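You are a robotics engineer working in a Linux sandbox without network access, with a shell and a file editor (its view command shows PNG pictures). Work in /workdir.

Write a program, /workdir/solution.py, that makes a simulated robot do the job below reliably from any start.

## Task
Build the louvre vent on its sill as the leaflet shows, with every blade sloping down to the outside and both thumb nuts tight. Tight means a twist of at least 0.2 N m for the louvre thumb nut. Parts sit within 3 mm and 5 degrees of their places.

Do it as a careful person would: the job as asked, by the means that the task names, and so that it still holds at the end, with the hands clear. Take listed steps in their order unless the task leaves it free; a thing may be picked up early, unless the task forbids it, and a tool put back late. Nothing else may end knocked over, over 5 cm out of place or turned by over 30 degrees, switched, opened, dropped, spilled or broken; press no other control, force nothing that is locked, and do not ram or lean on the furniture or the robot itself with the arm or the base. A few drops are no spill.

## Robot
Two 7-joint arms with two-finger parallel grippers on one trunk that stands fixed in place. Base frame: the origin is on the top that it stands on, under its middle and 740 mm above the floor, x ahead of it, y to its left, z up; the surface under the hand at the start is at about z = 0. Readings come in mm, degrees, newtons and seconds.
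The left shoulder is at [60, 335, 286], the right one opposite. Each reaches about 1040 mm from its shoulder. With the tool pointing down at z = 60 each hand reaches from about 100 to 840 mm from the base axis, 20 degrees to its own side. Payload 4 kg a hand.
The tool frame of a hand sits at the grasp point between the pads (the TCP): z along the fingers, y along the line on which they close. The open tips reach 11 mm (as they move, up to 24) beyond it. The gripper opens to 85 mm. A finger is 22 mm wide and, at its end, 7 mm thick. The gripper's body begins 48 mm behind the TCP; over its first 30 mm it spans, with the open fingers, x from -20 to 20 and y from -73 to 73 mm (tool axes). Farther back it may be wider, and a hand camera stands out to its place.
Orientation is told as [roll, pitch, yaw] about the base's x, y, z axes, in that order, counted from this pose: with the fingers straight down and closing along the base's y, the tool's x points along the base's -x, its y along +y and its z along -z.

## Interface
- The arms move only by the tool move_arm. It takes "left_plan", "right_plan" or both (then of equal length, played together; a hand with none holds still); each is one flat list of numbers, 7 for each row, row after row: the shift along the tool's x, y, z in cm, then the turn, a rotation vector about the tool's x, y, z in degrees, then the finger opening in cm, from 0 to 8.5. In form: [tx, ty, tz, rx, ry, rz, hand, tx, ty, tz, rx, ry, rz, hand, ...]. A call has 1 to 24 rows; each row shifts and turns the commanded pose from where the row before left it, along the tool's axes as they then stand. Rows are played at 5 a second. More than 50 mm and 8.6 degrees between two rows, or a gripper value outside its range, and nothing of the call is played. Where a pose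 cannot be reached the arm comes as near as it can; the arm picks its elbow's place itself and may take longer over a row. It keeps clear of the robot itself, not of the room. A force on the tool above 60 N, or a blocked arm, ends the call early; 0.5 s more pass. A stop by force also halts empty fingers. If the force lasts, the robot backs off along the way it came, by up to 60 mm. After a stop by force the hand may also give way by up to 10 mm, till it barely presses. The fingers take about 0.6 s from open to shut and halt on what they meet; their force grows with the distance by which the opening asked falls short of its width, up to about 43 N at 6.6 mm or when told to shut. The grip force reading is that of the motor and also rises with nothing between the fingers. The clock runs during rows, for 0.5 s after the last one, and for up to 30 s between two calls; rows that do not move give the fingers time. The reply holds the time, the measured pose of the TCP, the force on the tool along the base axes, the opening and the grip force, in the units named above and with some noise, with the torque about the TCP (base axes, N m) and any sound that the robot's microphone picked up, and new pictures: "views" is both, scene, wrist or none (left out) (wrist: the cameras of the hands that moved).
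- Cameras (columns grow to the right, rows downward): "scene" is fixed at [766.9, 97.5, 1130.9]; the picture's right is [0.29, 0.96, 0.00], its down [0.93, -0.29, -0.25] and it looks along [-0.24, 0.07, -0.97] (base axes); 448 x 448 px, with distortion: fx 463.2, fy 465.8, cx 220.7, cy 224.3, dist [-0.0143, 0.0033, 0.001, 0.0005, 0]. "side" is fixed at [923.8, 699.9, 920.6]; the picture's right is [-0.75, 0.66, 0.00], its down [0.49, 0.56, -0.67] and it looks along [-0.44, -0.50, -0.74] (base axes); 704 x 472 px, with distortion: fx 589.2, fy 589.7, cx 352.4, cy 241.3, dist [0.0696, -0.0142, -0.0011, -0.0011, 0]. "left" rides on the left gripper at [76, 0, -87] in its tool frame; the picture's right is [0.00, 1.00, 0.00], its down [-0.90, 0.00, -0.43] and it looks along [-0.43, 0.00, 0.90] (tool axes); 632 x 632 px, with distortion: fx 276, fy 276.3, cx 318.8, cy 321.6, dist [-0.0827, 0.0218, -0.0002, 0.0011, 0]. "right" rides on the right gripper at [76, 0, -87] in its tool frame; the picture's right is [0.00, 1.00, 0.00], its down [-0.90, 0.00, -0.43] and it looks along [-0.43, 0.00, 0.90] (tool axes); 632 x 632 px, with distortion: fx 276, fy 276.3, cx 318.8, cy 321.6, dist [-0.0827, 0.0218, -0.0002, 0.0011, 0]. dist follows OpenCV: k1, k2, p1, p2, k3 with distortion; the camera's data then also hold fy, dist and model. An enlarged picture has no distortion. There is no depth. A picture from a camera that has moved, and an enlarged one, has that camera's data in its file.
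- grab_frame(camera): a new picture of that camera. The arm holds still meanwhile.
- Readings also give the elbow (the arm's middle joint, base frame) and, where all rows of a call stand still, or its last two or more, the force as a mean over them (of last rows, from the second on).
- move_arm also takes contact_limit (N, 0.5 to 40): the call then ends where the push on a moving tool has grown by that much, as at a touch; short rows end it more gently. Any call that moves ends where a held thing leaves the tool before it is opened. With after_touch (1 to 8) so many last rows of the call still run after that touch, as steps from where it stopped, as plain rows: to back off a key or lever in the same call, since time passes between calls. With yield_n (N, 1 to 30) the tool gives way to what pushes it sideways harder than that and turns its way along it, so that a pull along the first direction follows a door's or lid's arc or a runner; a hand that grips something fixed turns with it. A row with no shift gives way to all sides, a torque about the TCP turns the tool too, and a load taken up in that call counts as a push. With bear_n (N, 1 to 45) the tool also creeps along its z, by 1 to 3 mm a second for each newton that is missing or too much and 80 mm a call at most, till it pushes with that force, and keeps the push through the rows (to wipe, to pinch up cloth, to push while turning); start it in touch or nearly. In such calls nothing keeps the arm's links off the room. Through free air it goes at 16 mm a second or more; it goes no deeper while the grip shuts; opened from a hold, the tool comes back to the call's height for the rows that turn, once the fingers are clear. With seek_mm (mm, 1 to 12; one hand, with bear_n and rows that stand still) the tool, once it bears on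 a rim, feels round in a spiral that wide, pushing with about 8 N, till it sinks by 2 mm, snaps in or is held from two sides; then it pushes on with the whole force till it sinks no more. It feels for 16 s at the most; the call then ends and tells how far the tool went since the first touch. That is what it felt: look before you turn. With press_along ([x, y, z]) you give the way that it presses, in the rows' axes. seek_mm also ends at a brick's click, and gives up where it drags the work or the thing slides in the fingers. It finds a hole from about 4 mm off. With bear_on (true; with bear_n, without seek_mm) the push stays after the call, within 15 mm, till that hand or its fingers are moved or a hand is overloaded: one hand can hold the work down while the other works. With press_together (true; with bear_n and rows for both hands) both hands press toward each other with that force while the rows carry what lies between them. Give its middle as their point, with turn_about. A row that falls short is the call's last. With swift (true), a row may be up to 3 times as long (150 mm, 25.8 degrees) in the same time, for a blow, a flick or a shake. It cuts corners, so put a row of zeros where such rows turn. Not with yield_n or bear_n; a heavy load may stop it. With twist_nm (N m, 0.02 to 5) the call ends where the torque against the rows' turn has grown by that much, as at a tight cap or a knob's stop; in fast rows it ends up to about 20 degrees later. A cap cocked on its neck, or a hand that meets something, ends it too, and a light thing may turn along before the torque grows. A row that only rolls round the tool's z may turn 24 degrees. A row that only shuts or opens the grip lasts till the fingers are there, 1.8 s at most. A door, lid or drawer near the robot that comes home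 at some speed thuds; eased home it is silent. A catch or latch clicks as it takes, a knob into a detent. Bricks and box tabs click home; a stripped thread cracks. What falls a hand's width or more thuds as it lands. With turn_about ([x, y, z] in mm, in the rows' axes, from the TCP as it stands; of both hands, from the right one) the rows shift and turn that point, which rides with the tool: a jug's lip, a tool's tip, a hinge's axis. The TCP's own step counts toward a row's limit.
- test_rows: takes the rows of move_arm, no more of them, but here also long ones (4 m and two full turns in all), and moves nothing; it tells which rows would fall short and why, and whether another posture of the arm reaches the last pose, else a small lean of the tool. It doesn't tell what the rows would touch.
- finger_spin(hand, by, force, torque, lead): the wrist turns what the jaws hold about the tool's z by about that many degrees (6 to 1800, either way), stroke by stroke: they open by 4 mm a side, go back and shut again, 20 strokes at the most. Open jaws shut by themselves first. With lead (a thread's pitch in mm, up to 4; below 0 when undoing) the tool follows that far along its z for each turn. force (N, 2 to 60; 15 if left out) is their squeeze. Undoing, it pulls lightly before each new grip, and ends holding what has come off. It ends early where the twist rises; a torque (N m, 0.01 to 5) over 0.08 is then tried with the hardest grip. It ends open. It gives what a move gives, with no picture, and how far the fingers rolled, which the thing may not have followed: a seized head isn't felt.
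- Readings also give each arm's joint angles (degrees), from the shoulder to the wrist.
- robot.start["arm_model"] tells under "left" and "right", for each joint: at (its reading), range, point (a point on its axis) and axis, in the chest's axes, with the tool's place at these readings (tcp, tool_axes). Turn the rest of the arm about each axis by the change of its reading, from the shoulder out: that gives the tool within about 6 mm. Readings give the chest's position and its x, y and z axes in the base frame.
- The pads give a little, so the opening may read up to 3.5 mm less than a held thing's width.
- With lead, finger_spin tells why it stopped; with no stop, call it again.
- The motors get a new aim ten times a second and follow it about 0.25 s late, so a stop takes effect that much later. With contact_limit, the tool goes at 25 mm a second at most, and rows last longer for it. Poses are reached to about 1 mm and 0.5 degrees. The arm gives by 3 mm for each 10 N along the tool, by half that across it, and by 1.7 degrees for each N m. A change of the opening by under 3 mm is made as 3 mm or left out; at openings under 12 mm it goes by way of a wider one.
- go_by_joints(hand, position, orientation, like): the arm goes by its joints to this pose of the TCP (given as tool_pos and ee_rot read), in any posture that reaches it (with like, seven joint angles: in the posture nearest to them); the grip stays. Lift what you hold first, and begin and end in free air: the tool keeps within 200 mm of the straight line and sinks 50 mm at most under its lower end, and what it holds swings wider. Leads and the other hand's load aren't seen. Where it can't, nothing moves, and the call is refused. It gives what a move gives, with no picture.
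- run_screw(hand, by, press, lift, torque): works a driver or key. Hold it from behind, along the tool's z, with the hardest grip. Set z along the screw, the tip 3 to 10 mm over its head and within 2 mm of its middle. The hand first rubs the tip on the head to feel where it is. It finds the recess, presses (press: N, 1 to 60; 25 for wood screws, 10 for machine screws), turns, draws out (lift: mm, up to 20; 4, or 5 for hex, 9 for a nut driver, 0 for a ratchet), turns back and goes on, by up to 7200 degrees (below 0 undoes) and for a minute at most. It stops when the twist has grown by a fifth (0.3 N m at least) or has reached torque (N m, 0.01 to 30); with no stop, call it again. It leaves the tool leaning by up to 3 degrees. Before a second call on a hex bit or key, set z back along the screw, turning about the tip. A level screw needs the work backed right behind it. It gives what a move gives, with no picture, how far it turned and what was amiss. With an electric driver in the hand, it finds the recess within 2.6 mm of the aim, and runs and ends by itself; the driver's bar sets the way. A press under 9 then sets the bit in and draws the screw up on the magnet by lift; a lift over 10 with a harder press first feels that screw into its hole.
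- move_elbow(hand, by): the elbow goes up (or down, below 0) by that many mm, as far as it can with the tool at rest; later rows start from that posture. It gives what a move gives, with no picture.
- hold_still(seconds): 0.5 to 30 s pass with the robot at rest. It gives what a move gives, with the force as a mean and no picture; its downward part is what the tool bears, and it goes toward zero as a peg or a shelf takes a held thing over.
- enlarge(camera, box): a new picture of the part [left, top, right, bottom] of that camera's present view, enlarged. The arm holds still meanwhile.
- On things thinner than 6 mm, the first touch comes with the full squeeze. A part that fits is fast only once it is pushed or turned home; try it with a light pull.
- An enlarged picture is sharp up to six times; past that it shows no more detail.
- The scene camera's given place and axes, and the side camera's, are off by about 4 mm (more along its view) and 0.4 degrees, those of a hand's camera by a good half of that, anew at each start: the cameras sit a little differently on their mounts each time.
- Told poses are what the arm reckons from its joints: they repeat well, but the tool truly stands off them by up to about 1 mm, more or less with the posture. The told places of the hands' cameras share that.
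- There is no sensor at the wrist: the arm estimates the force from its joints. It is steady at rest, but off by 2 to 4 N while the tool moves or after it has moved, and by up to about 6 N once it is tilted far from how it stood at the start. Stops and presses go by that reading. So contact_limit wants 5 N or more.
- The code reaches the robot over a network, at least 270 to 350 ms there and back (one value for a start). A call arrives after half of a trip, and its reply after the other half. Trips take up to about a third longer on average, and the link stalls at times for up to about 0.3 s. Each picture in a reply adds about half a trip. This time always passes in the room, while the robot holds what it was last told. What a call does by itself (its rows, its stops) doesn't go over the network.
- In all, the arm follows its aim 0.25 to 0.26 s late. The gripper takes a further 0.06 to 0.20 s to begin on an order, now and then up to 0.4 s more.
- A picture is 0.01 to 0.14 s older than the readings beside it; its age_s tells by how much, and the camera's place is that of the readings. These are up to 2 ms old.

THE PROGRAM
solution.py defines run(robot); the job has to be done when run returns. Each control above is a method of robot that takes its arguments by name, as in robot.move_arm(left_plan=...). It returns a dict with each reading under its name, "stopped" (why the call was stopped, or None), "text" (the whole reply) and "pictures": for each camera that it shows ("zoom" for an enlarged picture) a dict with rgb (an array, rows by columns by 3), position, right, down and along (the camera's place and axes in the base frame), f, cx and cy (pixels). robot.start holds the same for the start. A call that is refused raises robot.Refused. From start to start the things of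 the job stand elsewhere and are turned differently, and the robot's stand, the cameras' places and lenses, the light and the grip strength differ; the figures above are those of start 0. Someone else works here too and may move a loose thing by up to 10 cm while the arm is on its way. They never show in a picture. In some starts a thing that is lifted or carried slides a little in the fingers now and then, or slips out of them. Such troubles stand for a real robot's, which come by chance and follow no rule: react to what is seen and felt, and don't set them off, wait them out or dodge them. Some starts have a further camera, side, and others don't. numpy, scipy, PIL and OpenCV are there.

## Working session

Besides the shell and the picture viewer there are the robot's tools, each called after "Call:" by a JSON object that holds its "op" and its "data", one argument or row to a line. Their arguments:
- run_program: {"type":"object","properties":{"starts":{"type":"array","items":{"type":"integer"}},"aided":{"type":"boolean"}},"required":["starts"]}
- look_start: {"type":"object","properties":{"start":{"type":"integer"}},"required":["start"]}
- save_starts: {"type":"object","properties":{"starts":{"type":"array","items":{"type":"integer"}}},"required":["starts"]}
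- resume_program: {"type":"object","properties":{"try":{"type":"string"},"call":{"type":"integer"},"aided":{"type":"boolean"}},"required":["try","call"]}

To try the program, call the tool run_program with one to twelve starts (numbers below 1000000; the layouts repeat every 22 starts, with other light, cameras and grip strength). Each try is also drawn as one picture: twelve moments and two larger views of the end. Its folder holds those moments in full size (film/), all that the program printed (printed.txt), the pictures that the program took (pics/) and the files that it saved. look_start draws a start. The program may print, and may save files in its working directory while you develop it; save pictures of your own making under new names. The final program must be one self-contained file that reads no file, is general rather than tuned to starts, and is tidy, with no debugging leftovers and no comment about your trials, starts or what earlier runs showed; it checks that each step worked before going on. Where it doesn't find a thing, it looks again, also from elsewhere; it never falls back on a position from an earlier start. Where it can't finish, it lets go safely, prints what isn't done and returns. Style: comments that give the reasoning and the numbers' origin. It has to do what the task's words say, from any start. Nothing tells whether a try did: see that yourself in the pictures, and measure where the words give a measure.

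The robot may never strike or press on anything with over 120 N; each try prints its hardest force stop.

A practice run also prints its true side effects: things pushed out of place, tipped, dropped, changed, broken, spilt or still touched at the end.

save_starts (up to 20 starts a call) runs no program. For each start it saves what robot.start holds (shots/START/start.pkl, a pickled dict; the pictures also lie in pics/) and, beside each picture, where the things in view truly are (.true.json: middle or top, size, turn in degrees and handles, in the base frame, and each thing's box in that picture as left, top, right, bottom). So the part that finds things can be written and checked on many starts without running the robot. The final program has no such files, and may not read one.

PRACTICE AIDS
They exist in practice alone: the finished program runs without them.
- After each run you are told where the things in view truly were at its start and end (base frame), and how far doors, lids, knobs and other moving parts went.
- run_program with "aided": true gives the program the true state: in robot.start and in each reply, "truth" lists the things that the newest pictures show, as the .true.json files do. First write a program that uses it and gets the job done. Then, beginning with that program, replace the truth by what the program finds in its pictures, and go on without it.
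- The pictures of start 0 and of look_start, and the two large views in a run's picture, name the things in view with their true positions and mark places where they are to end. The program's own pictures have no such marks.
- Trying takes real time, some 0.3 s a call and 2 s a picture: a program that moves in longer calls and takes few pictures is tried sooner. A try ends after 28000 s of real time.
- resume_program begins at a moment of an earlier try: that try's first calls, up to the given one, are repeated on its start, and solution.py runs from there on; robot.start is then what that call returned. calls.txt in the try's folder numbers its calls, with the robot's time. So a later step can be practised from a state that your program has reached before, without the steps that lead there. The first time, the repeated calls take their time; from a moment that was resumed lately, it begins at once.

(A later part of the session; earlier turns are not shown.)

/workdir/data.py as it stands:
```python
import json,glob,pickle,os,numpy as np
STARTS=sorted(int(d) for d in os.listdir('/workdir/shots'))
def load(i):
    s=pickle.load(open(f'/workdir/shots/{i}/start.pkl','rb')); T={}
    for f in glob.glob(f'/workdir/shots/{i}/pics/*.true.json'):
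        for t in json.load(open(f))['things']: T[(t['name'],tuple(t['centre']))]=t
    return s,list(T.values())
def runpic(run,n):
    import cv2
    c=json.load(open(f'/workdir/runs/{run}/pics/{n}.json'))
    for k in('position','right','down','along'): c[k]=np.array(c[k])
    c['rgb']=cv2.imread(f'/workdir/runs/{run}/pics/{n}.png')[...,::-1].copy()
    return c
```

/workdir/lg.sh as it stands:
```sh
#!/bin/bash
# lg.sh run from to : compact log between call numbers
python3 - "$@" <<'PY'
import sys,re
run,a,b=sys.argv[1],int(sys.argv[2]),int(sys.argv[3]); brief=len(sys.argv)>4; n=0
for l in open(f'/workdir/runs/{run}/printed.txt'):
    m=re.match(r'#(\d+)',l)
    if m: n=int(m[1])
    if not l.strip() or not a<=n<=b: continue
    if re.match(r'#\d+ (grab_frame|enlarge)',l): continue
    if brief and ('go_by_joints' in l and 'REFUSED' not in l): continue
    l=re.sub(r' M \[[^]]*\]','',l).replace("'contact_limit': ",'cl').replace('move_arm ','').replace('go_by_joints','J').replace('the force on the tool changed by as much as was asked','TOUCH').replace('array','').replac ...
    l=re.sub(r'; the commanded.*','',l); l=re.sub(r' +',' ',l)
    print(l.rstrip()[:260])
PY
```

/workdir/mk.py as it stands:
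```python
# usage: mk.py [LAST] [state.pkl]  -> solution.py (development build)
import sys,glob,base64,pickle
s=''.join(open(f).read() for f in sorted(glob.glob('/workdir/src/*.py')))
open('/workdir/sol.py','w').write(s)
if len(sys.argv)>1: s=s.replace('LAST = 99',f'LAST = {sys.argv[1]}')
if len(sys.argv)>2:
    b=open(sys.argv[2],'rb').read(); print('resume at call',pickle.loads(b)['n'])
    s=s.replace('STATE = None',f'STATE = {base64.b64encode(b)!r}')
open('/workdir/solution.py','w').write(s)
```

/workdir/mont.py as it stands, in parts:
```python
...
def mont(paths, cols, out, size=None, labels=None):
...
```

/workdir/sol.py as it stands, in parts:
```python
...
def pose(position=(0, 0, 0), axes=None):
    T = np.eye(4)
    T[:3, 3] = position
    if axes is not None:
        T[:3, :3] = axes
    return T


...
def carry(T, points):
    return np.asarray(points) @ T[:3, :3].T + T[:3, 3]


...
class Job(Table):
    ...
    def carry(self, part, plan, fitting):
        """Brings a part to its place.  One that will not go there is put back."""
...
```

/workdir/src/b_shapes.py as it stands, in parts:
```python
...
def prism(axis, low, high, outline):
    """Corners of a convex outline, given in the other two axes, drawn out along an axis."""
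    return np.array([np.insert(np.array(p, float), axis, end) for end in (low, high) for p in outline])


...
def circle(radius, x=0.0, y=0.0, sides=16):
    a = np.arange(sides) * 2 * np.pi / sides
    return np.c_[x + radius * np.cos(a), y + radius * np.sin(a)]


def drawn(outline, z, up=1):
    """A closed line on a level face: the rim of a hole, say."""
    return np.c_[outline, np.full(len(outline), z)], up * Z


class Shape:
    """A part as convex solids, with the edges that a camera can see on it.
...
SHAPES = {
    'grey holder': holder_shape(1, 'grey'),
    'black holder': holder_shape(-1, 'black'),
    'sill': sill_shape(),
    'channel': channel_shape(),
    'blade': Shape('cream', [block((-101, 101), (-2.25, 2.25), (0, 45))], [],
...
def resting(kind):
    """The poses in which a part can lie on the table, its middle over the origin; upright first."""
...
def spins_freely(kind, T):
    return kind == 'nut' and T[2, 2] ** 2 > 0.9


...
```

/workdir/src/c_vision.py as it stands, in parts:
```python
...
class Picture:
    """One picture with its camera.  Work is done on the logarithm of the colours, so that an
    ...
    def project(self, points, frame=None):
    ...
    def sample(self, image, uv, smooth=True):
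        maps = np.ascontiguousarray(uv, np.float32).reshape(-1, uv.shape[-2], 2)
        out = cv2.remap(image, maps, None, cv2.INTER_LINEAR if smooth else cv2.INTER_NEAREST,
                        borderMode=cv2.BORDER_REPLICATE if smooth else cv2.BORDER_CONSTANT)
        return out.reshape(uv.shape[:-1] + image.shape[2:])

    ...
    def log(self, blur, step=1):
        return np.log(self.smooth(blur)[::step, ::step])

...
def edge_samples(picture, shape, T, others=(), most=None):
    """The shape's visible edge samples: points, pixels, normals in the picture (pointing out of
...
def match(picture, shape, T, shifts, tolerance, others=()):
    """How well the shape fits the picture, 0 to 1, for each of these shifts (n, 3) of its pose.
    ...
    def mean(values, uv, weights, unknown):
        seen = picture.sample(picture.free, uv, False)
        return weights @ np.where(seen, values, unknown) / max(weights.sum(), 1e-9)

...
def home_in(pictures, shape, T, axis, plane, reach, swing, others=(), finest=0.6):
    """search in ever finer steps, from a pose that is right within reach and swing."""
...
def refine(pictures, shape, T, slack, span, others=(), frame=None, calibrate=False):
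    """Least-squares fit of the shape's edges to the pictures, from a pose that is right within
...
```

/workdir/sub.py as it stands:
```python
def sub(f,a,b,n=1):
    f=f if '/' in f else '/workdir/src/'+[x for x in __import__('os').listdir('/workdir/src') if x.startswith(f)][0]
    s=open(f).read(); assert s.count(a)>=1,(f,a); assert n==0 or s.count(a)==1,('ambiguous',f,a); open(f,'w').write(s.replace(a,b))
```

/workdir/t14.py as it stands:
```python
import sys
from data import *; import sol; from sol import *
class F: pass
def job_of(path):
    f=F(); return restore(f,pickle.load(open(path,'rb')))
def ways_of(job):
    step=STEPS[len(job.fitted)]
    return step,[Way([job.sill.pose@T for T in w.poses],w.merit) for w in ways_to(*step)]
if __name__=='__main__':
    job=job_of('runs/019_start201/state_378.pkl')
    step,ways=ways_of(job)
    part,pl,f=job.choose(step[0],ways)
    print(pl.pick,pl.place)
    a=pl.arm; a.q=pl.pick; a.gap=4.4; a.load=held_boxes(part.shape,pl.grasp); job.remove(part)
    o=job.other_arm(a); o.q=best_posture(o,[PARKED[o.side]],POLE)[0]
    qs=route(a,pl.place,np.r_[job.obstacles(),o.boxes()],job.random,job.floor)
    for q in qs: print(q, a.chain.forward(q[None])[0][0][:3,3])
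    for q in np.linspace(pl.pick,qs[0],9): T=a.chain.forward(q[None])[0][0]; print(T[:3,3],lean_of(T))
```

```bash
cd /workdir && sed -i "s/builtins.print('\\\\n' \* 2600)/builtins.print(' ' * 2600)/" src/z_dev.py && grep -n "2600" src/z_dev.py; grep -n "slipped\|identify\|hunt \|locate nut" runs/021_start257/printed.txt | head -30 | cut -c1-220; ls runs/021_start257/ | grep nut | head -40
```

```text
87:    builtins.print(' ' * 2600)
66:    locate nut 0.58 0.97 [ 0.42  0.03  0.   -0.   -0.    0.  ]
67:    locate nut 0.55 0.84 [ 0.74  0.36  0.   -0.   -0.   -0.  ]
120:    hunt black holder [(0.67, array([ 747., -217.,   20.])), (0.48, array([ 746., -215.,   16.])), (0.45, array([ 747., -218.,   16.])), (0.48, array([ 746., -219.,   20.])), (0.47, array([ 746., -217.,   20.])), (0.
131:    identify black holder [0.59, 0.16, 0.14, 0.31, 0.37, 0.45] [ 749.63 -220.83    0.      0.      0.    117.93]
565:    locate nut 0.61 0.96 [ 0.25  1.21 -0.    0.   -0.    0.  ]
568:    locate nut 0.8 0.89 [-0.18 -0.69  0.   -0.   -0.    0.  ]
573:setback: it slipped out of the right hand
583:    hunt nut [(0.66, array([ 654., -256.,    8.])), (0.11, array([ 480., -106.,    8.])), (0.37, array([ 654., -260.,   14.])), (0.14, array([ 482., -101.,   14.])), (0.6, array([ 655., -256.,    8.])), (0.11, array(
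591:    identify nut [0.39, 0.17, 0.42] [ 654.63 -256.94   16.      0.    180.      0.  ]
592:    locate nut 0.42 0.5 [-0.04  0.15 -0.   -0.   -0.   -0.  ]
622:    hunt nut [(0.56, array([ 654., -257.,    8.])), (0.29, array([-179., -653.,    8.])), (0.43, array([-180., -654.,   14.])), (0.37, array([ -85., -563.,   14.])), (0.5, array([ 655., -257.,    8.])), (0.3, array([
630:    identify nut [0.37, 0.19, 0.41] [ 654.33 -257.     16.      0.    180.      0.  ]
631:    locate nut 0.41 0.49 [-0.03 -0.05  0.   -0.   -0.   -0.  ]
637:    locate nut 0.59 0.94 [-0.06  0.07  0.   -0.    0.   -0.  ]
640:    locate nut 0.76 0.89 [ 0.3  0.5  0.  -0.  -0.   0. ]
669:    hunt nut [(0.66, array([ 654., -257.,    8.])), (0.12, array([ 480., -109.,    8.])), (0.36, array([ 652., -258.,   14.])), (0.14, array([548., -46.,  14.])), (0.61, array([ 655., -256.,    8.])), (0.12, array([ 
677:    identify nut [0.38, 0.17, 0.39] [ 654.49 -257.01   16.      0.    180.      0.  ]
678:    locate nut 0.39 0.49 [-0.09 -0.05 -0.    0.    0.   -0.  ]
708:    hunt nut [(0.55, array([ 655., -257.,    8.])), (0.13, array([456.,  45.,   8.])), (0.29, array([ 654., -254.,   14.])), (0.17, array([380., -26.,  14.])), (0.53, array([ 654., -257.,    8.])), (0.13, array([367.
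716:    identify nut [0.38, 0.18, 0.4] [ 654.4 -257.    16.     0.   180.     0. ]
717:    locate nut 0.4 0.46 [-0.05 -0.12 -0.    0.   -0.   -0.  ]
728:    hunt nut [(0.66, array([ 655., -256.,    8.])), (0.11, array([ 968., -384.,    8.])), (0.37, array([ 654., -260.,   14.])), (0.13, array([548., -46.,  14.])), (0.61, array([ 655., -256.,    8.])), (0.11, array([ 
736:    identify nut [0.39, 0.17, 0.4] [ 654.69 -256.94   16.      0.    180.      0.  ]
737:    locate nut 0.41 0.44 [ 0.14 -0.04 -0.    0.   -0.   -0.  ]
767:    hunt nut [(0.56, array([ 654., -257.,    8.])), (0.32, array([-178., -655.,    8.])), (0.43, array([-180., -654.,   14.])), (0.35, array([ -86., -565.,   14.])), (0.51, array([ 655., -257.,    8.])), (0.2, array(
775:    identify nut [0.39, 0.19, 0.39] [ 654.33 -256.4    16.      0.    180.      0.  ]
776:    locate nut 0.39 0.45 [ 0.01 -0.57 -0.    0.   -0.   -0.  ]
787:    hunt nut [(0.66, array([ 654., -257.,    8.])), (0.11, array([ 478., -109.,    8.])), (0.37, array([ 653., -258.,   14.])), (0.14, array([516., -69.,  14.])), (0.6, array([ 655., -256.,    8.])), (0.11, array([ 4
795:    identify nut [0.39, 0.18, 0.41] [ 654.63 -257.01   16.      0.    180.      0.  ]
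796:    locate nut 0.41 0.44 [ 0.15 -0.02  0.   -0.   -0.   -0.  ]
fit_406_0_nut.jpg
fit_406_1_nut.jpg
fit_406_2_nut.jpg
fit_442_0_nut.jpg
fit_442_1_nut.jpg
fit_442_2_nut.jpg
fit_453_0_nut.jpg
fit_460_0_nut.jpg
fit_474_0_nut.jpg
fit_474_1_nut.jpg
fit_474_2_nut.jpg
fit_510_0_nut.jpg
fit_510_1_nut.jpg
fit_510_2_nut.jpg
fit_524_0_nut.jpg
fit_524_1_nut.jpg
fit_524_2_nut.jpg
fit_560_0_nut.jpg
fit_560_1_nut.jpg
fit_560_2_nut.jpg
fit_574_0_nut.jpg
fit_574_1_nut.jpg
fit_574_2_nut.jpg
fit_610_0_nut.jpg
fit_610_1_nut.jpg
fit_610_2_nut.jpg
fit_624_0_nut.jpg
fit_624_1_nut.jpg
fit_624_2_nut.jpg
fit_660_0_nut.jpg
fit_660_1_nut.jpg
fit_660_2_nut.jpg
fit_674_0_nut.jpg
fit_674_1_nut.jpg
fit_674_2_nut.jpg
fit_710_0_nut.jpg
fit_710_1_nut.jpg
fit_710_2_nut.jpg
fit_724_0_nut.jpg
fit_724_1_nut.jpg
```

```bash
cd /workdir && cat mont.py; R=runs/021_start257; python3 mont.py v/n1.jpg 3 480 $R/fit_406_0_nut.jpg $R/fit_406_1_nut.jpg $R/fit_406_2_nut.jpg $R/fit_442_0_nut.jpg $R/fit_442_1_nut.jpg $R/fit_442_2_nut.jpg
```

```text
import sys, cv2, numpy as np
def mont(paths, cols, out, size=None, labels=None):
    ims=[cv2.imread(p) if isinstance(p,str) else p for p in paths]
    if size: ims=[cv2.resize(i,(size,int(size*i.shape[0]/i.shape[1])),interpolation=cv2.INTER_AREA if i.shape[1]>size else cv2.INTER_CUBIC) for i in ims]
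    h=max(i.shape[0] for i in ims); w=max(i.shape[1] for i in ims)
    rows=(len(ims)+cols-1)//cols
    M=np.zeros((rows*h,cols*w,3),np.uint8)
    for k,i in enumerate(ims):
        r,c=divmod(k,cols); M[r*h:r*h+i.shape[0],c*w:c*w+i.shape[1]]=i
        if labels: cv2.putText(M,str(labels[k]),(c*w+4,r*h+16),0,0.55,(0,255,255),2)
    cv2.imwrite(out,M)
if __name__=='__main__':
    out=sys.argv[1]; cols=int(sys.argv[2]); size=int(sys.argv[3]); p=sys.argv[4:]
    mont(p,cols,out,size or None,[x.split('/')[-1][:-4] for x in p])
```

View /workdir/v/n1.jpg

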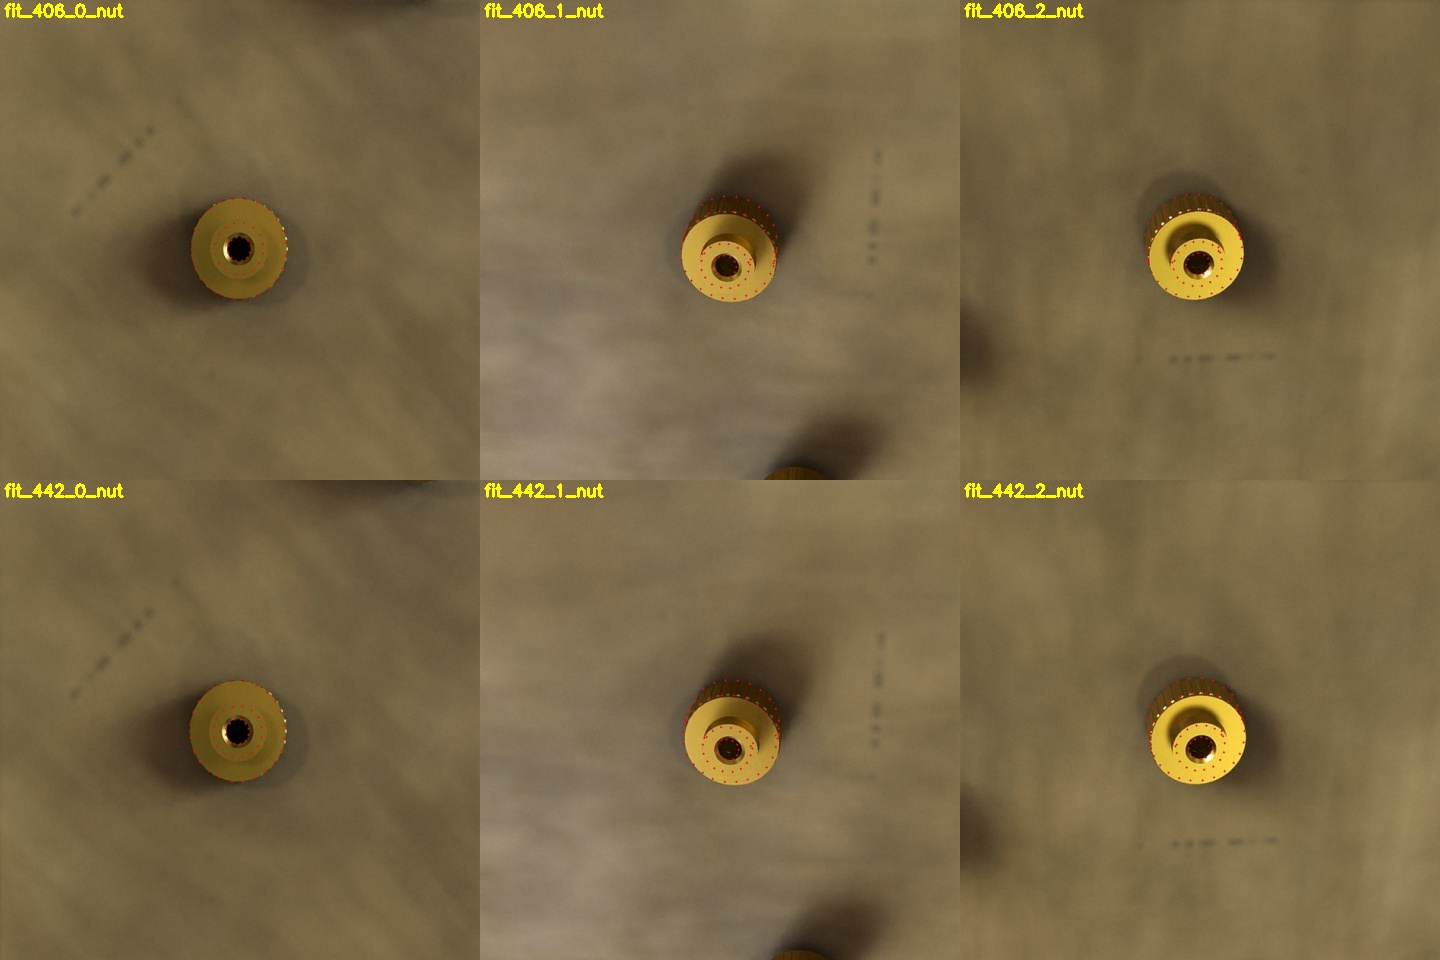

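```bash
cd /workdir && ls runs/021_start257/pics | grep -v json | sed -n '1,400p' | tr '\n' ' ' | cut -c1-3000; ./lg.sh 021_start257 388 408 | cut -c1-200
```

```text
000_left.png 000_right.png 000_scene.png 000_side.png 008_left.png 010_left.png 016_right.png 018_right.png 024_left.png 028_left.png 036_left.png 041_left.png 048_right.png 051_right.png 056_right.png 059_right.png 062_right.png 064_right.png 072_right.png 073_zoom.png 083_right.png 090_left.png 092_left.png 098_left.png 102_left.png 106_left.png 112_zoom.png 114_zoom.png 118_zoom.png 122_right.png 124_right.png 131_right.png 132_zoom.png 141_right.png 147_left.png 149_left.png 156_left.png 157_zoom.png 158_zoom.png 166_left.png 172_right.png 174_right.png 179_right.png 181_zoom.png 189_right.png 192_right.png 194_right.png 199_right.png 200_zoom.png 209_right.png 214_left.png 216_left.png 223_left.png 224_zoom.png 225_zoom.png 232_left.png 238_right.png 240_right.png 245_right.png 246_zoom.png 255_right.png 257_right.png 259_right.png 265_right.png 266_zoom.png 274_right.png 278_left.png 281_left.png 287_left.png 288_zoom.png 289_zoom.png 296_left.png 300_left.png 302_left.png 308_left.png 309_zoom.png 320_right.png 322_right.png 328_right.png 329_zoom.png 337_right.png 340_right.png 342_right.png 348_right.png 349_zoom.png 357_right.png 362_left.png 364_left.png 371_left.png 372_zoom.png 373_zoom.png 380_left.png 384_right.png 386_right.png 392_right.png 393_zoom.png 400_right.png 402_right.png 404_right.png 410_right.png 411_zoom.png 418_right.png 421_right.png 423_right.png 430_right.png 431_zoom.png 438_right.png 440_right.png 442_right.png 449_right.png 452_right.png 455_right.png 457_zoom.png 459_zoom.png 462_zoom.png 467_left.png 469_left.png 471_left.png 473_left.png 476_left.png 478_left.png 482_right.png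 484_right.png 486_right.png 488_right.png 490_right.png 492_right.png 494_zoom.png 496_zoom.png 499_zoom.png 502_right.png 505_right.png 510_right.png 511_zoom.png 518_right.png 520_right.png 522_right.png 525_right.png 527_zoom.png 529_zoom.png 533_zoom.png 538_left.png 540_left.png 542_left.png 544_left.png 546_left.png 548_left.png 552_right.png 554_right.png 556_right.png 558_right.png 560_right.png 562_right.png 564_zoom.png 566_zoom.png 570_zoom.png 572_right.png 574_right.png 577_right.png 579_zoom.png 581_zoom.png 584_zoom.png 589_left.png 591_left.png 593_left.png 596_left.png 598_left.png 600_left.png 604_right.png 606_right.png 608_right.png 610_right.png 612_right.png 614_right.png 616_zoom.png 618_zoom.png 621_zoom.png 623_right.png 625_right.png 629_right.png 631_zoom.png 633_zoom.png 636_zoom.png 641_left.png 643_left.png 645_left.png 647_left.png 649_left.png 651_left.png 655_right.png 657_right.png 659_right.png 661_right.png 663_right.png 665_right.png 668_zoom.png 670_zoom.png 673_zoom.png 675_right.png 677_right.png 680_right.png 682_zoom.png 684_zoom.png 687_zoom.png 692_left.png 694_left.png 696_left.png 699_left.png 701_left.png 703_left.png 707_right.png 709_right.png 711_right.png 713_right.png 715_right.png 717_right.png 719_zoom.png 721_zoom.png 724_zoom.png 726_right.png 728_right.png 731_right.png 733_zoom
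#388 1400s right {cl14} [692.6,-265.5,27.9] [-0.1,0.0,-90.1] F [0.3,1.4,0.7] gap 42.8 0.1
#389 1402s right {} [692.8,-265.5,28.3] [0.0,0.0,-90.1] F [0.5,1.4,0.6] gap 26.8 19.6
#390 1404s right {cl14} [693.1,-265.5,67.5] [0.8,0.1,-90.1] F [1.6,-0.5,-1.4] gap 18.7 0.0 stopped in row 2 (right hand): the held thing left the tool
#391 1406s right {} [693.3,-265.4,67.7] [0.8,0.1,-90.1] F [1.6,-0.5,-1.5] gap 42.8 0.1
setback: it slipped out of the right hand
=== fitted 15 at call 391
#392 1414s right {cl14} [692.5,-265.4,262.6] [4.9,0.5,-90.1] F [0.8,2.0,-1.7] gap 42.8 0.1
#393 1420s J right {'dq': 0} [630.1,-265.4,283.4] [-0.1,8.2,-179.8] F [2.3,-0.2,-1.7] gap 42.8 0.1
#395 1429s J right {'dq': 1} [609.2,-309.9,274.1] [19.8,-11.8,-45.8] F [0.9,0.3,-0.7] gap 42.8 0.1
#397 1437s J right {'dq': 1} [618.0,-314.0,273.3] [-3.2,20.2,-158.6] F [0.6,-1.1,0.8] gap 42.8 0.1
#398 1443s J right {'dq': 2} [627.4,-314.6,277.5] [-14.1,-16.2,90.9] F [1.8,1.2,-1.7] gap 42.8 0.1
 hunt nut [(0.66,([ 654.,-256., 8.])),(0.11,([ 480.,-106., 8.])),(0.37,([ 654.,-260., 14.])),(0.14,([ 482.,-101., 14.])),(0.6,([ 655.,-256., 8.])),(0.11,([544.,-39., 8.]))]
#400 1449s J right {'dq': 2} [590.2,-256.0,271.8] [0.0,8.1,-179.9] F [0.0,-0.7,-1.3] gap 42.8 0.1
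#402 1457s J right {'dq': 1} [633.1,-187.4,269.2] [-7.5,-18.8,-44.5] F [-0.3,-0.7,-1.4] gap 42.8 0.0
#404 1464s J right {'dq': 2} [624.0,-257.9,300.1] [-0.4,1.2,-178.4] F [-0.2,1.1,0.1] gap 42.8 0.2
#405 1471s J right {'dq': 2} [632.4,-324.7,268.6] [7.5,-18.8,44.5] F [1.4,0.1,-0.9] gap 42.8 0.0
 identify nut [0.39,0.17,0.42] [ 654.63 -256.94 16. 0. 180. 0. ]
 locate nut 0.42 0.5 [-0.04 0.15 -0. -0. -0. -0. ]
#407 1478s J right {'dq': 0} [417.5,-610.3,334.9] [-10.6,-2.2,113.9] F [3.8,0.0,-1.9] gap 42.8 0.1
#408 1484s J right {'dq': 9} [116.8,-655.5,379.7] [-0.2,0.1,-179.9] F [0.3,0.2,0.7] gap 42.8 0.0
```

```bash
cd /workdir && cat > t17.py <<'EOF'
from t14 import *
job=job_of('runs/021_start257/state_391.pkl'); arm=job.arms[1]
P=[Picture(runpic('021_start257',f'{n}_zoom'),arm.wood,arm.fix) for n in (457,459,462,494,496,499)]
c=np.array([654.6,-256.9,0])
a=np.linspace(0,2*np.pi,120,endpoint=False)
import cv2
rs=np.arange(2,15,0.1); zs=np.arange(0,20,0.2)
S=np.zeros((len(zs),len(rs)))
for p in P:
    im=p.log(0.8)
    g=np.sqrt((cv2.Sobel(im,-1,1,0)**2+cv2.Sobel(im,-1,0,1)**2).sum(-1))
    best=None
    # centre from the bore's rim
    R,Zz=np.meshgrid(rs,zs)
    pts=c+np.stack([R[...,None]*np.cos(a),R[...,None]*np.sin(a),Zz[...,None]+0*a],-1)
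    v=p.sample(g,p.project(pts.reshape(-1,120,3))).reshape(len(zs),len(rs),120)
    S+=np.tanh(v/0.8).mean(-1)
from scipy import ndimage as nd
pk=np.argwhere((S>=nd.maximum_filter(S,7))&(S>0.35*S.max()))
for i,j in sorted(pk,key=lambda k:-S[tuple(k)])[:12]: print('z',round(zs[i],1),'r',round(rs[j],1),round(S[i,j]/6,2))
from mont import mont
mont([p.rgb[216:416,216:416,::-1].copy() if p.rgb.shape[0]==632 else p.rgb[...,::-1].copy() for p in P[:3]],3,'v/n2.jpg',500)
print(P[0].rgb.shape)
EOF
python3 mk.py && python3 t17.py
```

```text
z 15.0 r 3.5 0.99
z 16.6 r 4.1 0.96
z 11.2 r 13.6 0.92
z 9.0 r 4.5 0.76
z 3.2 r 3.5 0.76
z 5.6 r 3.1 0.74
z 6.6 r 3.3 0.73
z 4.6 r 4.4 0.71
z 0.6 r 4.6 0.7
z 2.2 r 13.9 0.67
z 6.2 r 8.2 0.62
z 0.0 r 2.0 0.58
(632, 632, 3)
```

View /workdir/v/n2.jpg

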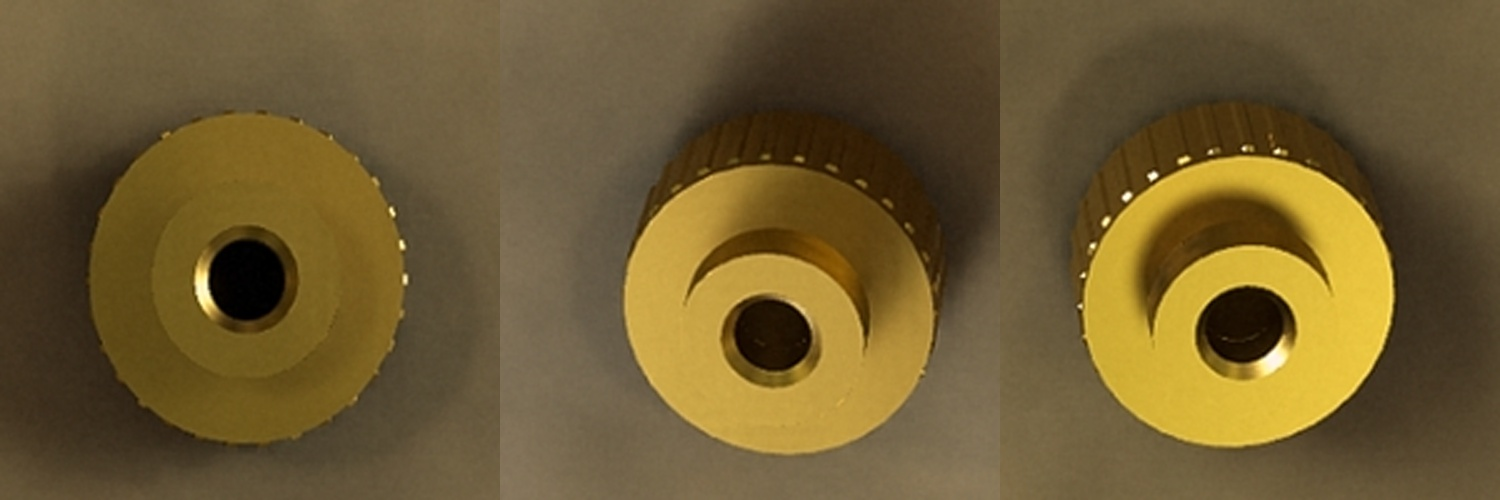

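```bash
cd /workdir && python3 - <<'EOF'
from sub import sub
sub('b_',"""    'nut': Shape('brass', [np.r_[prism(2, 6, 15.2, circle(13.6, sides=24)), drawn(circle(12.9, sides=24), 16)[0]],
                           prism(2, 0, 6, circle(7))],
                 [drawn(circle(3.4, sides=12), 16), drawn(circle(3.4, sides=12), 0, -1)],""",
"""    'nut': Shape('brass', [np.r_[prism(2, 4.7, 15.2, circle(13.6, sides=24)), drawn(circle(12.9, sides=24), 16)[0]],
                           prism(2, 0, 4.7, circle(8))],
                 [drawn(circle(3.4, sides=12), 16), drawn(circle(3.4, sides=12), 1, -1), drawn(circle(4.3, sides=12), 0, -1)],""")
EOF
python3 mk.py; cat > t17.py <<'EOF'
from t14 import *
from mont import mont
job=job_of('runs/021_start257/state_391.pkl'); arm=job.arms[1]
sh=SHAPES['nut']; ims=[]
for ns,k in (((457,459,462),'zoom'),((494,496,499),'zoom'),((449,452,455),'right'),((527,529,533),'zoom')):
    P=[Picture(runpic('021_start257',f'{n}_{k}'),arm.wood,arm.fix) for n in ns]
    for rest in resting('nut'):
        s,T=home_in(P,sh,pose((654,-256,0))@rest,Z,(X,Y),14,0 if spins_freely('nut',rest) else 180)
        U,share=refine(P,sh,T,(2,2,1,0,0,0),2,(),pose(carry(T,sh.middle)))
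        print(ns,round(s,2),round(share,2),U[:3,3],[round(float(match(p,sh,U,np.zeros((1,3)),0.4)[0]),2) for p in P])
    if len(ims)<3:
      for p in P:
        im=p.rgb[...,::-1].copy()
        for u,v in edge_samples(p,sh,U)[1]: cv2.circle(im,(int(round(u)),int(round(v))),1,(0,0,255),-1)
        ims.append(im[216:416,216:416])
mont(ims,3,'v/n2.jpg',400)
EOF
python3 t17.py
```

```text
(457, 459, 462) 0.4 0.59 [ 654.58 -256.86   -3.41] [0.56, 0.52, 0.6]
(457, 459, 462) 0.21 0.27 [ 657.8  -264.12   13.5 ] [0.07, 0.34, 0.18]
(457, 459, 462) 0.5 0.65 [ 654.56 -256.84   16.42] [0.49, 0.5, 0.6]
(494, 496, 499) 0.39 0.55 [ 654.4  -256.98   -3.47] [0.55, 0.44, 0.61]
(494, 496, 499) 0.19 0.3 [ 658.51 -250.35   13.82] [0.09, 0.13, 0.32]
(494, 496, 499) 0.5 0.66 [ 654.37 -256.98   16.46] [0.49, 0.41, 0.6]
(449, 452, 455) 0.59 0.93 [ 654.7  -256.81   -3.83] [0.54, 0.65, 0.78]
(449, 452, 455) 0.28 0.53 [ 644.8  -263.21   12.98] [0.19, 0.26, 0.34]
(449, 452, 455) 0.53 0.9 [ 654.82 -256.51   14.72] [0.46, 0.5, 0.59]
(527, 529, 533) 0.39 0.52 [ 654.78 -256.84   -3.48] [0.53, 0.5, 0.6]
(527, 529, 533) 0.19 0.27 [ 656.53 -264.71   12.85] [0.1, 0.3, 0.19]
(527, 529, 533) 0.51 0.62 [ 654.67 -256.95   16.65] [0.48, 0.42, 0.6]
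```

View /workdir/v/n2.jpg

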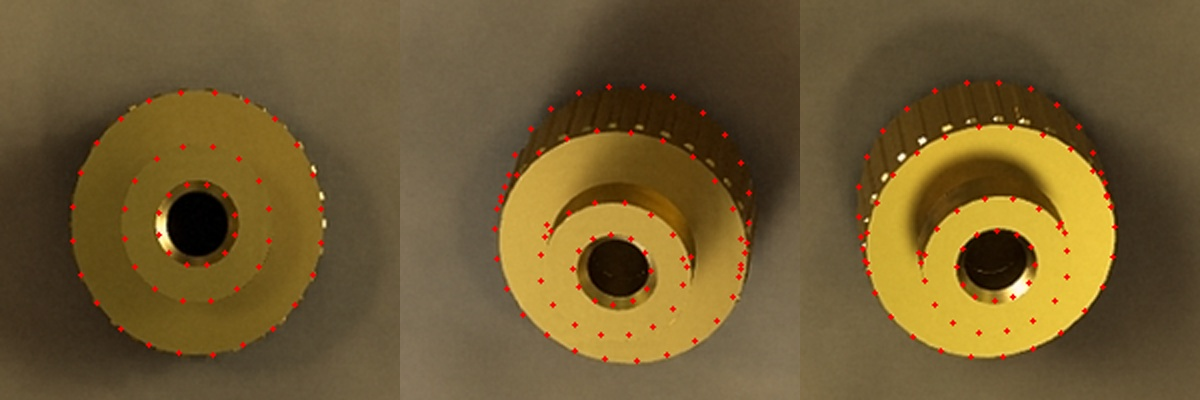

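```bash
cd /workdir && grep -n "slipped\|setback\|^blade" runs/021_start254/printed.txt | head -20 | cut -c1-160; ./lg.sh 021_start254 262 345 b | cut -c1-190; ls runs/021_start254/fit*blade* | tr '\n' ' '
```

```text
399:setback: it slipped out of the left hand
472:blade: it does not get down to its ledges
484:blade: it does not get down to its ledges
499:setback: the blade did not get to its place
523:blade: it does not get down to its ledges
535:blade: it does not get down to its ledges
550:setback: the blade did not get to its place
574:blade: it does not get down to its ledges
593:setback: the blade is not seen in its place
639:setback: no blade is to be found
686:setback: no blade is to be found
733:setback: no blade is to be found
780:setback: no blade is to be found
3431:[273] setback: it slipped out of the left hand
3434:[347] setback: the blade did not get to its place
3437:[384] setback: the blade did not get to its place
3439:[413] setback: the blade is not seen in its place
3440:[453] setback: no blade is to be found
3441:[494] setback: no blade is to be found
3442:[535] setback: no blade is to be found
 locate channel 0.58 0.96 [ 0.24 0.11 -0. -0. 0. 0.58]
#264 991s left {cl14} [366.3,-96.9,207.4] [-0.1,15.0,75.9] F [1.2,1.8,-2.3] gap 61.1 0.1
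 locate channel 0.61 0.98 [ 0.83 0.31 0. -0. 0. -0.55]
#266 994s left {cl14} [365.8,-96.5,151.1] [0.0,15.0,75.9] F [2.1,2.5,-1.7] gap 61.1 0.0
#267 996s left {} [365.8,-96.5,151.2] [0.0,15.0,75.9] F [2.8,2.7,-1.4] gap 45.1 32.7
#268 1007s left {cl14} [366.1,-95.4,384.3] [-0.1,15.0,75.9] F [0.4,1.2,-3.6] gap 45.1 32.5
 held channel 0.38 1.0 [-0.48 0.7 -1.01 0.09 0.12 0.11]
#272 1014s left {cl14} [540.6,419.4,352.4] [-0.3,15.0,135.1] F [2.6,1.5,-1.9] gap 34.7 0.0 heard: thud | stopped in row 2 (left hand): the held thing left the tool
#273 1015s left {} [540.6,419.3,352.4] [-0.3,15.0,135.1] F [2.7,1.7,-1.5] gap 60.8 0.0
setback: it slipped out of the left hand
=== fitted 10 at call 273
#274 1017s left {cl14} [541.0,418.7,384.8] [-0.3,15.0,135.1] F [-0.1,1.2,-2.1] gap 60.8 0.0
 hunt channel [(0.57,([541.,421., 80.])),(0.24,([270.,432., 80.]))]
 identify channel [0.53,0.07,0.08,0.09] [541.19 420.84 0. 0. 0. 135. ]
 locate channel 0.53 0.69 [ 0.01 0.27 0. 0. -0. 0.18]
=== fitted 10 at call 288
 PLAN ('black holder',-1,3) black holder True right 0.86 lean 25.0 25.0 [344.08 -14.49 20. ]
 locate black holder 0.62 0.92 [-0.43 -0.35 -0. 0. -0. -0.26]
#293 1108s right {cl14} [347.6,-25.6,88.3] [-0.1,-25.0,112.2] F [0.9,-0.5,-0.8] gap 56.3 0.0
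 locate black holder 0.68 0.94 [ 0.3 -0.16 0. -0. 0. -0.03]
#295 1112s right {cl14} [347.8,-25.5,32.9] [0.0,-25.0,112.2] F [0.1,0.2,0.0] gap 56.3 0.0
#296 1114s right {} [347.8,-25.4,33.3] [-0.1,-25.0,111.7] F [0.4,-0.6,0.4] gap 40.0 32.2
#297 1124s right {cl14} [348.0,-25.6,266.4] [-0.1,-25.0,111.7] F [1.1,0.3,-3.8] gap 40.0 32.2
 frame 0.86 [-0.52 -0.4 -0.04 -0.04 -0. -0.01]
 held black holder 0.54 0.99 [ 0.31 0.36 -1.63 0.11 0.04 -0.06]
#301 1131s right {cl14} [350.2,51.5,234.0] [0.3,-24.7,89.5] F [-0.6,0.6,0.2] gap 40.0 32.3
#302 1136s right {cl8} [350.1,52.2,199.6] [0.3,-24.6,89.4] F [1.1,-3.2,-0.4] gap 40.0 31.8
#303 1138s right {cl20} [349.8,52.1,176.9] [0.3,-24.8,89.5] F [2.5,-2.2,1.2] gap 40.0 32.3
#304 1140s right {cl8} [350.0,52.1,172.9] [0.1,-24.8,89.5] F [0.2,-5.2,6.0] gap 40.0 32.0
 at seat [ 0.34 0.42 0.39 0.01 0.24 -0.32]
#305 1142s right {} [349.7,52.1,172.9] [0.1,-24.8,89.6] F [2.0,-0.9,-0.4] gap 56.3 0.0
#306 1144s right {cl14} [349.2,52.5,202.5] [0.5,-25.0,89.3] F [1.1,-0.4,-2.2] gap 56.3 0.0
#307 1147s right {cl14} [349.4,52.7,256.0] [0.5,-25.0,89.4] F [0.4,0.2,-2.5] gap 56.3 0.0
 frame 0.84 [-0.23 -0.42 0.47 -0.03 -0.03 0. ]
 seated black holder 0.49 0.84 [ 0.83 0.6 0.17 -0.1 -0.2 0.06]
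=== fitted 11 at call 308
 PLAN ('blade',0,3) blade True left 0.38 lean 15.0 37.7 [567.14 193.96 30.5 ]
 locate blade 0.87 1.0 [ 0.41 0.07 0. -0. -0. -0.11]
#314 1176s left {cl14} [565.4,189.6,112.5] [0.1,-15.1,92.6] F [2.6,1.8,-2.2] gap 20.8 0.0
 locate blade 0.86 1.0 [-0.17 0.47 0. 0. -0. -0.01]
#316 1180s left {cl14} [565.4,189.5,57.4] [-0.3,-14.9,92.7] F [3.8,3.8,-2.1] gap 20.8 0.1
#317 1181s left {} [565.7,189.5,57.7] [-0.3,-14.9,92.8] F [4.0,3.7,-1.8] gap 4.5 29.8
#318 1191s left {cl14} [565.1,190.8,283.4] [-0.3,-14.8,92.7] F [2.6,1.1,-2.0] gap 4.5 29.2
 frame 0.8 [ 0.96 0.43 -0.51 0.06 0.05 0.06]
 held blade 0 0.61 [-2.75 -0.21 -5.2 0.09 2.65 0.29]
#324 1202s left {cl14} [339.6,166.0,220.4] [-36.5,-14.0,100.6] F [2.1,0.4,-3.8] gap 4.5 29.7
#325 1206s left {cl8} [339.2,165.5,191.1] [-36.2,-13.9,100.4] F [2.0,3.4,-1.8] gap 4.5 29.4 stopped in row 12 (left hand): TOUCH
#326 1208s left {cl8} [337.7,164.8,186.2] [-35.9,-14.2,100.0] F [-0.4,2.9,-0.9] gap 4.5 29.6 stopped in row 7 (left hand): TOUCH
blade: it does not get down to its ledges
#327 1210s left {cl14} [341.1,166.0,220.3] [-36.6,-14.5,100.9] F [1.9,3.1,-1.5] gap 4.5 29.4
#328 1213s left {cl14} [339.2,166.7,273.4] [-36.1,-12.7,99.1] F [1.2,2.2,-2.3] gap 4.5 29.4
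 frame 0.85 [ 1.32 0.43 -0.49 0.09 0.08 0.01]
 held blade 0 1.0 [-4.06 -0.34 -6.42 0.07 2.81 0.52]
#333 1220s left {cl14} [340.4,164.8,219.6] [-36.5,-13.8,100.5] F [1.6,0.9,-1.3] gap 4.5 30.3
#334 1223s left {cl8} [340.4,165.0,188.4] [-36.2,-14.0,101.0] F [-2.5,1.9,0.3] gap 4.5 29.5 stopped in row 12 (left hand): TOUCH
#335 1225s left {cl8} [339.2,163.9,185.9] [-36.5,-14.5,100.7] F [-1.5,2.8,0.4] gap 4.5 29.8 stopped in row 6 (left hand): TOUCH
blade: it does not get down to its ledges
#336 1228s left {cl14} [341.9,166.6,219.0] [-35.8,-14.1,101.0] F [2.0,3.2,-2.8] gap 4.5 29.3
#337 1231s left {cl14} [340.5,167.4,273.6] [-35.7,-12.2,98.8] F [2.7,3.2,-2.0] gap 4.5 29.4
 held blade 0 0.98 [-3.27 -0.15 -6.74 -0.1 2.11 0.4 ]
#343 1248s left {cl14} [564.5,188.7,74.7] [0.1,-17.1,92.8] F [3.1,0.4,-1.9] gap 4.5 29.5
#344 1252s left {cl8} [565.5,189.2,57.3] [-0.1,-17.1,93.2] F [2.8,1.7,-0.2] gap 4.5 29.3 stopped in row 17 (left hand): TOUCH
 at seat [0.48 0.12 7.84 0.11 0.01 0.14]
#345 1254s left {} [565.6,189.4,57.2] [0.0,-17.0,93.3] F [2.6,1.7,0.4] gap 20.8 0.0
runs/021_start254/fit_113_0_blade.jpg runs/021_start254/fit_113_1_blade.jpg runs/021_start254/fit_120_0_blade.jpg runs/021_start254/fit_174_0_blade.jpg runs/021_start254/fit_174_1_blade.jpg runs/021_start254/fit_181_0_blade.jpg runs/021_start254/fit_235_0_blade.jpg runs/021_start254/fit_235_1_blade.jpg runs/021_start254/fit_242_0_blade.jpg runs/021_start254/fit_323_0_blade.jpg runs/021_start254/fit_323_1_blade.jpg runs/021_start254/fit_332_0_blade.jpg runs/021_start254/fit_332_1_blade.jpg runs/021_start254/fit_342_0_blade.jpg runs/021_start254/fit_342_1_blade.jpg runs/021_start254/fit_360_0_blade.jpg runs/021_start254/fit_360_1_blade.jpg runs/021_start254/fit_369_0_blade.jpg runs/021_start254/fit_369_1_blade.jpg runs/021_start254/fit_379_0_blade.jpg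 runs/021_start254/fit_379_1_blade.jpg runs/021_start254/fit_397_0_blade.jpg runs/021_start254/fit_397_1_blade.jpg runs/021_start254/fit_406_0_blade.jpg runs/021_start254/fit_406_1_blade.jpg runs/021_start254/fit_413_0_blade.jpg runs/021_start254/fit_420_0_blade.jpg runs/021_start254/fit_420_1_blade.jpg runs/021_start254/fit_420_2_blade.jpg runs/021_start254/fit_461_0_blade.jpg runs/021_start254/fit_461_1_blade.jpg runs/021_start254/fit_461_2_blade.jpg runs/021_start254/fit_502_0_blade.jpg runs/021_start254/fit_502_1_blade.jpg runs/021_start254/fit_502_2_blade.jpg runs/021_start254/fit_543_0_blade.jpg runs/021_start254/fit_543_1_blade.jpg runs/021_start254/fit_543_2_blade.jpg runs/021_start254/fit_584_0_blade.jpg runs/021_start254/fit_584_1_blade.jpg runs/021_start254/fit_584_2_blade.jpg 
```

```bash
cd /workdir && R=runs/021_start254; python3 mont.py v/n1.jpg 4 370 $R/fit_235_0_blade.jpg $R/fit_235_1_blade.jpg $R/fit_323_0_blade.jpg $R/fit_323_1_blade.jpg $R/fit_332_0_blade.jpg $R/fit_332_1_blade.jpg $R/fit_360_0_blade.jpg $R/fit_360_1_blade.jpg $R/fit_413_0_blade.jpg $R/fit_420_0_blade.jpg $R/fit_420_1_blade.jpg $R/fit_420_2_blade.jpg; grep "held blade" runs/021*/printed.txt | cut -c1-120
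```

```text
runs/021_start244/printed.txt:    held blade 0 1.0 [-0.45  0.63 -0.4  -0.02  0.94 -0.01]
runs/021_start244/printed.txt:    held blade 0 0.95 [-0.4   0.63  0.21 -0.02  0.74 -0.12]
runs/021_start244/printed.txt:    held blade 0 0.95 [-0.02  0.6  -0.71 -0.02  0.78 -0.04]
runs/021_start244/printed.txt:    held blade 0 0.95 [-0.2   0.6  -0.05 -0.02  0.57  0.15]
runs/021_start248/printed.txt:    held blade 0 1.0 [-0.5  -0.23 -0.16  0.01  1.01 -0.09]
runs/021_start248/printed.txt:    held blade 0 0.98 [-0.65 -0.24  0.07  0.01  0.71  0.16]
runs/021_start248/printed.txt:    held blade 0 1.0 [-0.32 -0.25  0.03  0.01  0.85 -0.05]
runs/021_start248/printed.txt:    held blade 0 1.0 [-0.07 -0.23 -0.19  0.01  0.24 -0.06]
runs/021_start249/printed.txt:    held blade 0 0.95 [-0.85  0.06 -1.51 -0.    1.25  0.1 ]
runs/021_start249/printed.txt:    held blade 0 0.95 [-0.92  0.06 -1.12 -0.    1.04  0.1 ]
runs/021_start249/printed.txt:    held blade 0 0.95 [-1.32  0.06 -1.46 -0.    1.09  0.06]
runs/021_start254/printed.txt:    held blade 0 0.97 [ 0.18  0.35 -2.67  0.01 -0.54  0.03]
runs/021_start254/printed.txt:    held blade 0 1.0 [-0.26  0.57  0.55  0.08  0.72 -0.34]
runs/021_start254/printed.txt:    held blade 0 0.99 [ 0.49 -0.07 -4.29  0.08  1.34  0.24]
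runs/021_start254/printed.txt:    held blade 0 0.61 [-2.75 -0.21 -5.2   0.09  2.65  0.29]
runs/021_start254/printed.txt:    held blade 0 1.0 [-4.06 -0.34 -6.42  0.07  2.81  0.52]
runs/021_start254/printed.txt:    held blade 0 0.98 [-3.27 -0.15 -6.74 -0.1   2.11  0.4 ]
runs/021_start254/printed.txt:    held blade 0 0.69 [-3.31 -0.19 -5.5   0.05  3.35  0.25]
runs/021_start254/printed.txt:    held blade 0 1.0 [-3.43 -0.11 -5.91  0.09  3.22  0.41]
runs/021_start254/printed.txt:    held blade 0 1.0 [-2.55  0.13 -4.11 -0.18  2.45  0.28]
runs/021_start254/printed.txt:    held blade 0 0.9 [ 1.26  0.42 -2.7  -0.04  1.03  0.11]
runs/021_start254/printed.txt:    held blade 0 1.0 [ 0.59  0.47 -1.24 -0.03  0.37  0.05]
runs/021_start257/printed.txt:    held blade 0 1.0 [-1.1   0.67 -1.55 -0.02  0.45  0.13]
runs/021_start257/printed.txt:    held blade 0 0.95 [-0.15  0.66 -1.45 -0.02  0.33  0.1 ]
runs/021_start257/printed.txt:    held blade 0 0.83 [-0.13  0.66 -1.07 -0.02  0.22  0.07]
runs/021_start257/printed.txt:    held blade 0 0.93 [-0.96  0.66 -1.16 -0.02  0.19  0.06]
runs/021_start262/printed.txt:    held blade 0 1.0 [-0.07  0.82  0.05 -0.02  0.94 -0.07]
runs/021_start262/printed.txt:    held blade 0 1.0 [-0.58  0.82  1.33 -0.02  1.13 -0.1 ]
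runs/021_start262/printed.txt:    held blade 0 1.0 [-0.08  0.82  0.59 -0.02  0.81 -0.1 ]
runs/021_start262/printed.txt:    held blade 0 1.0 [-0.68  0.81  0.32 -0.02  0.78 -0.11]
```

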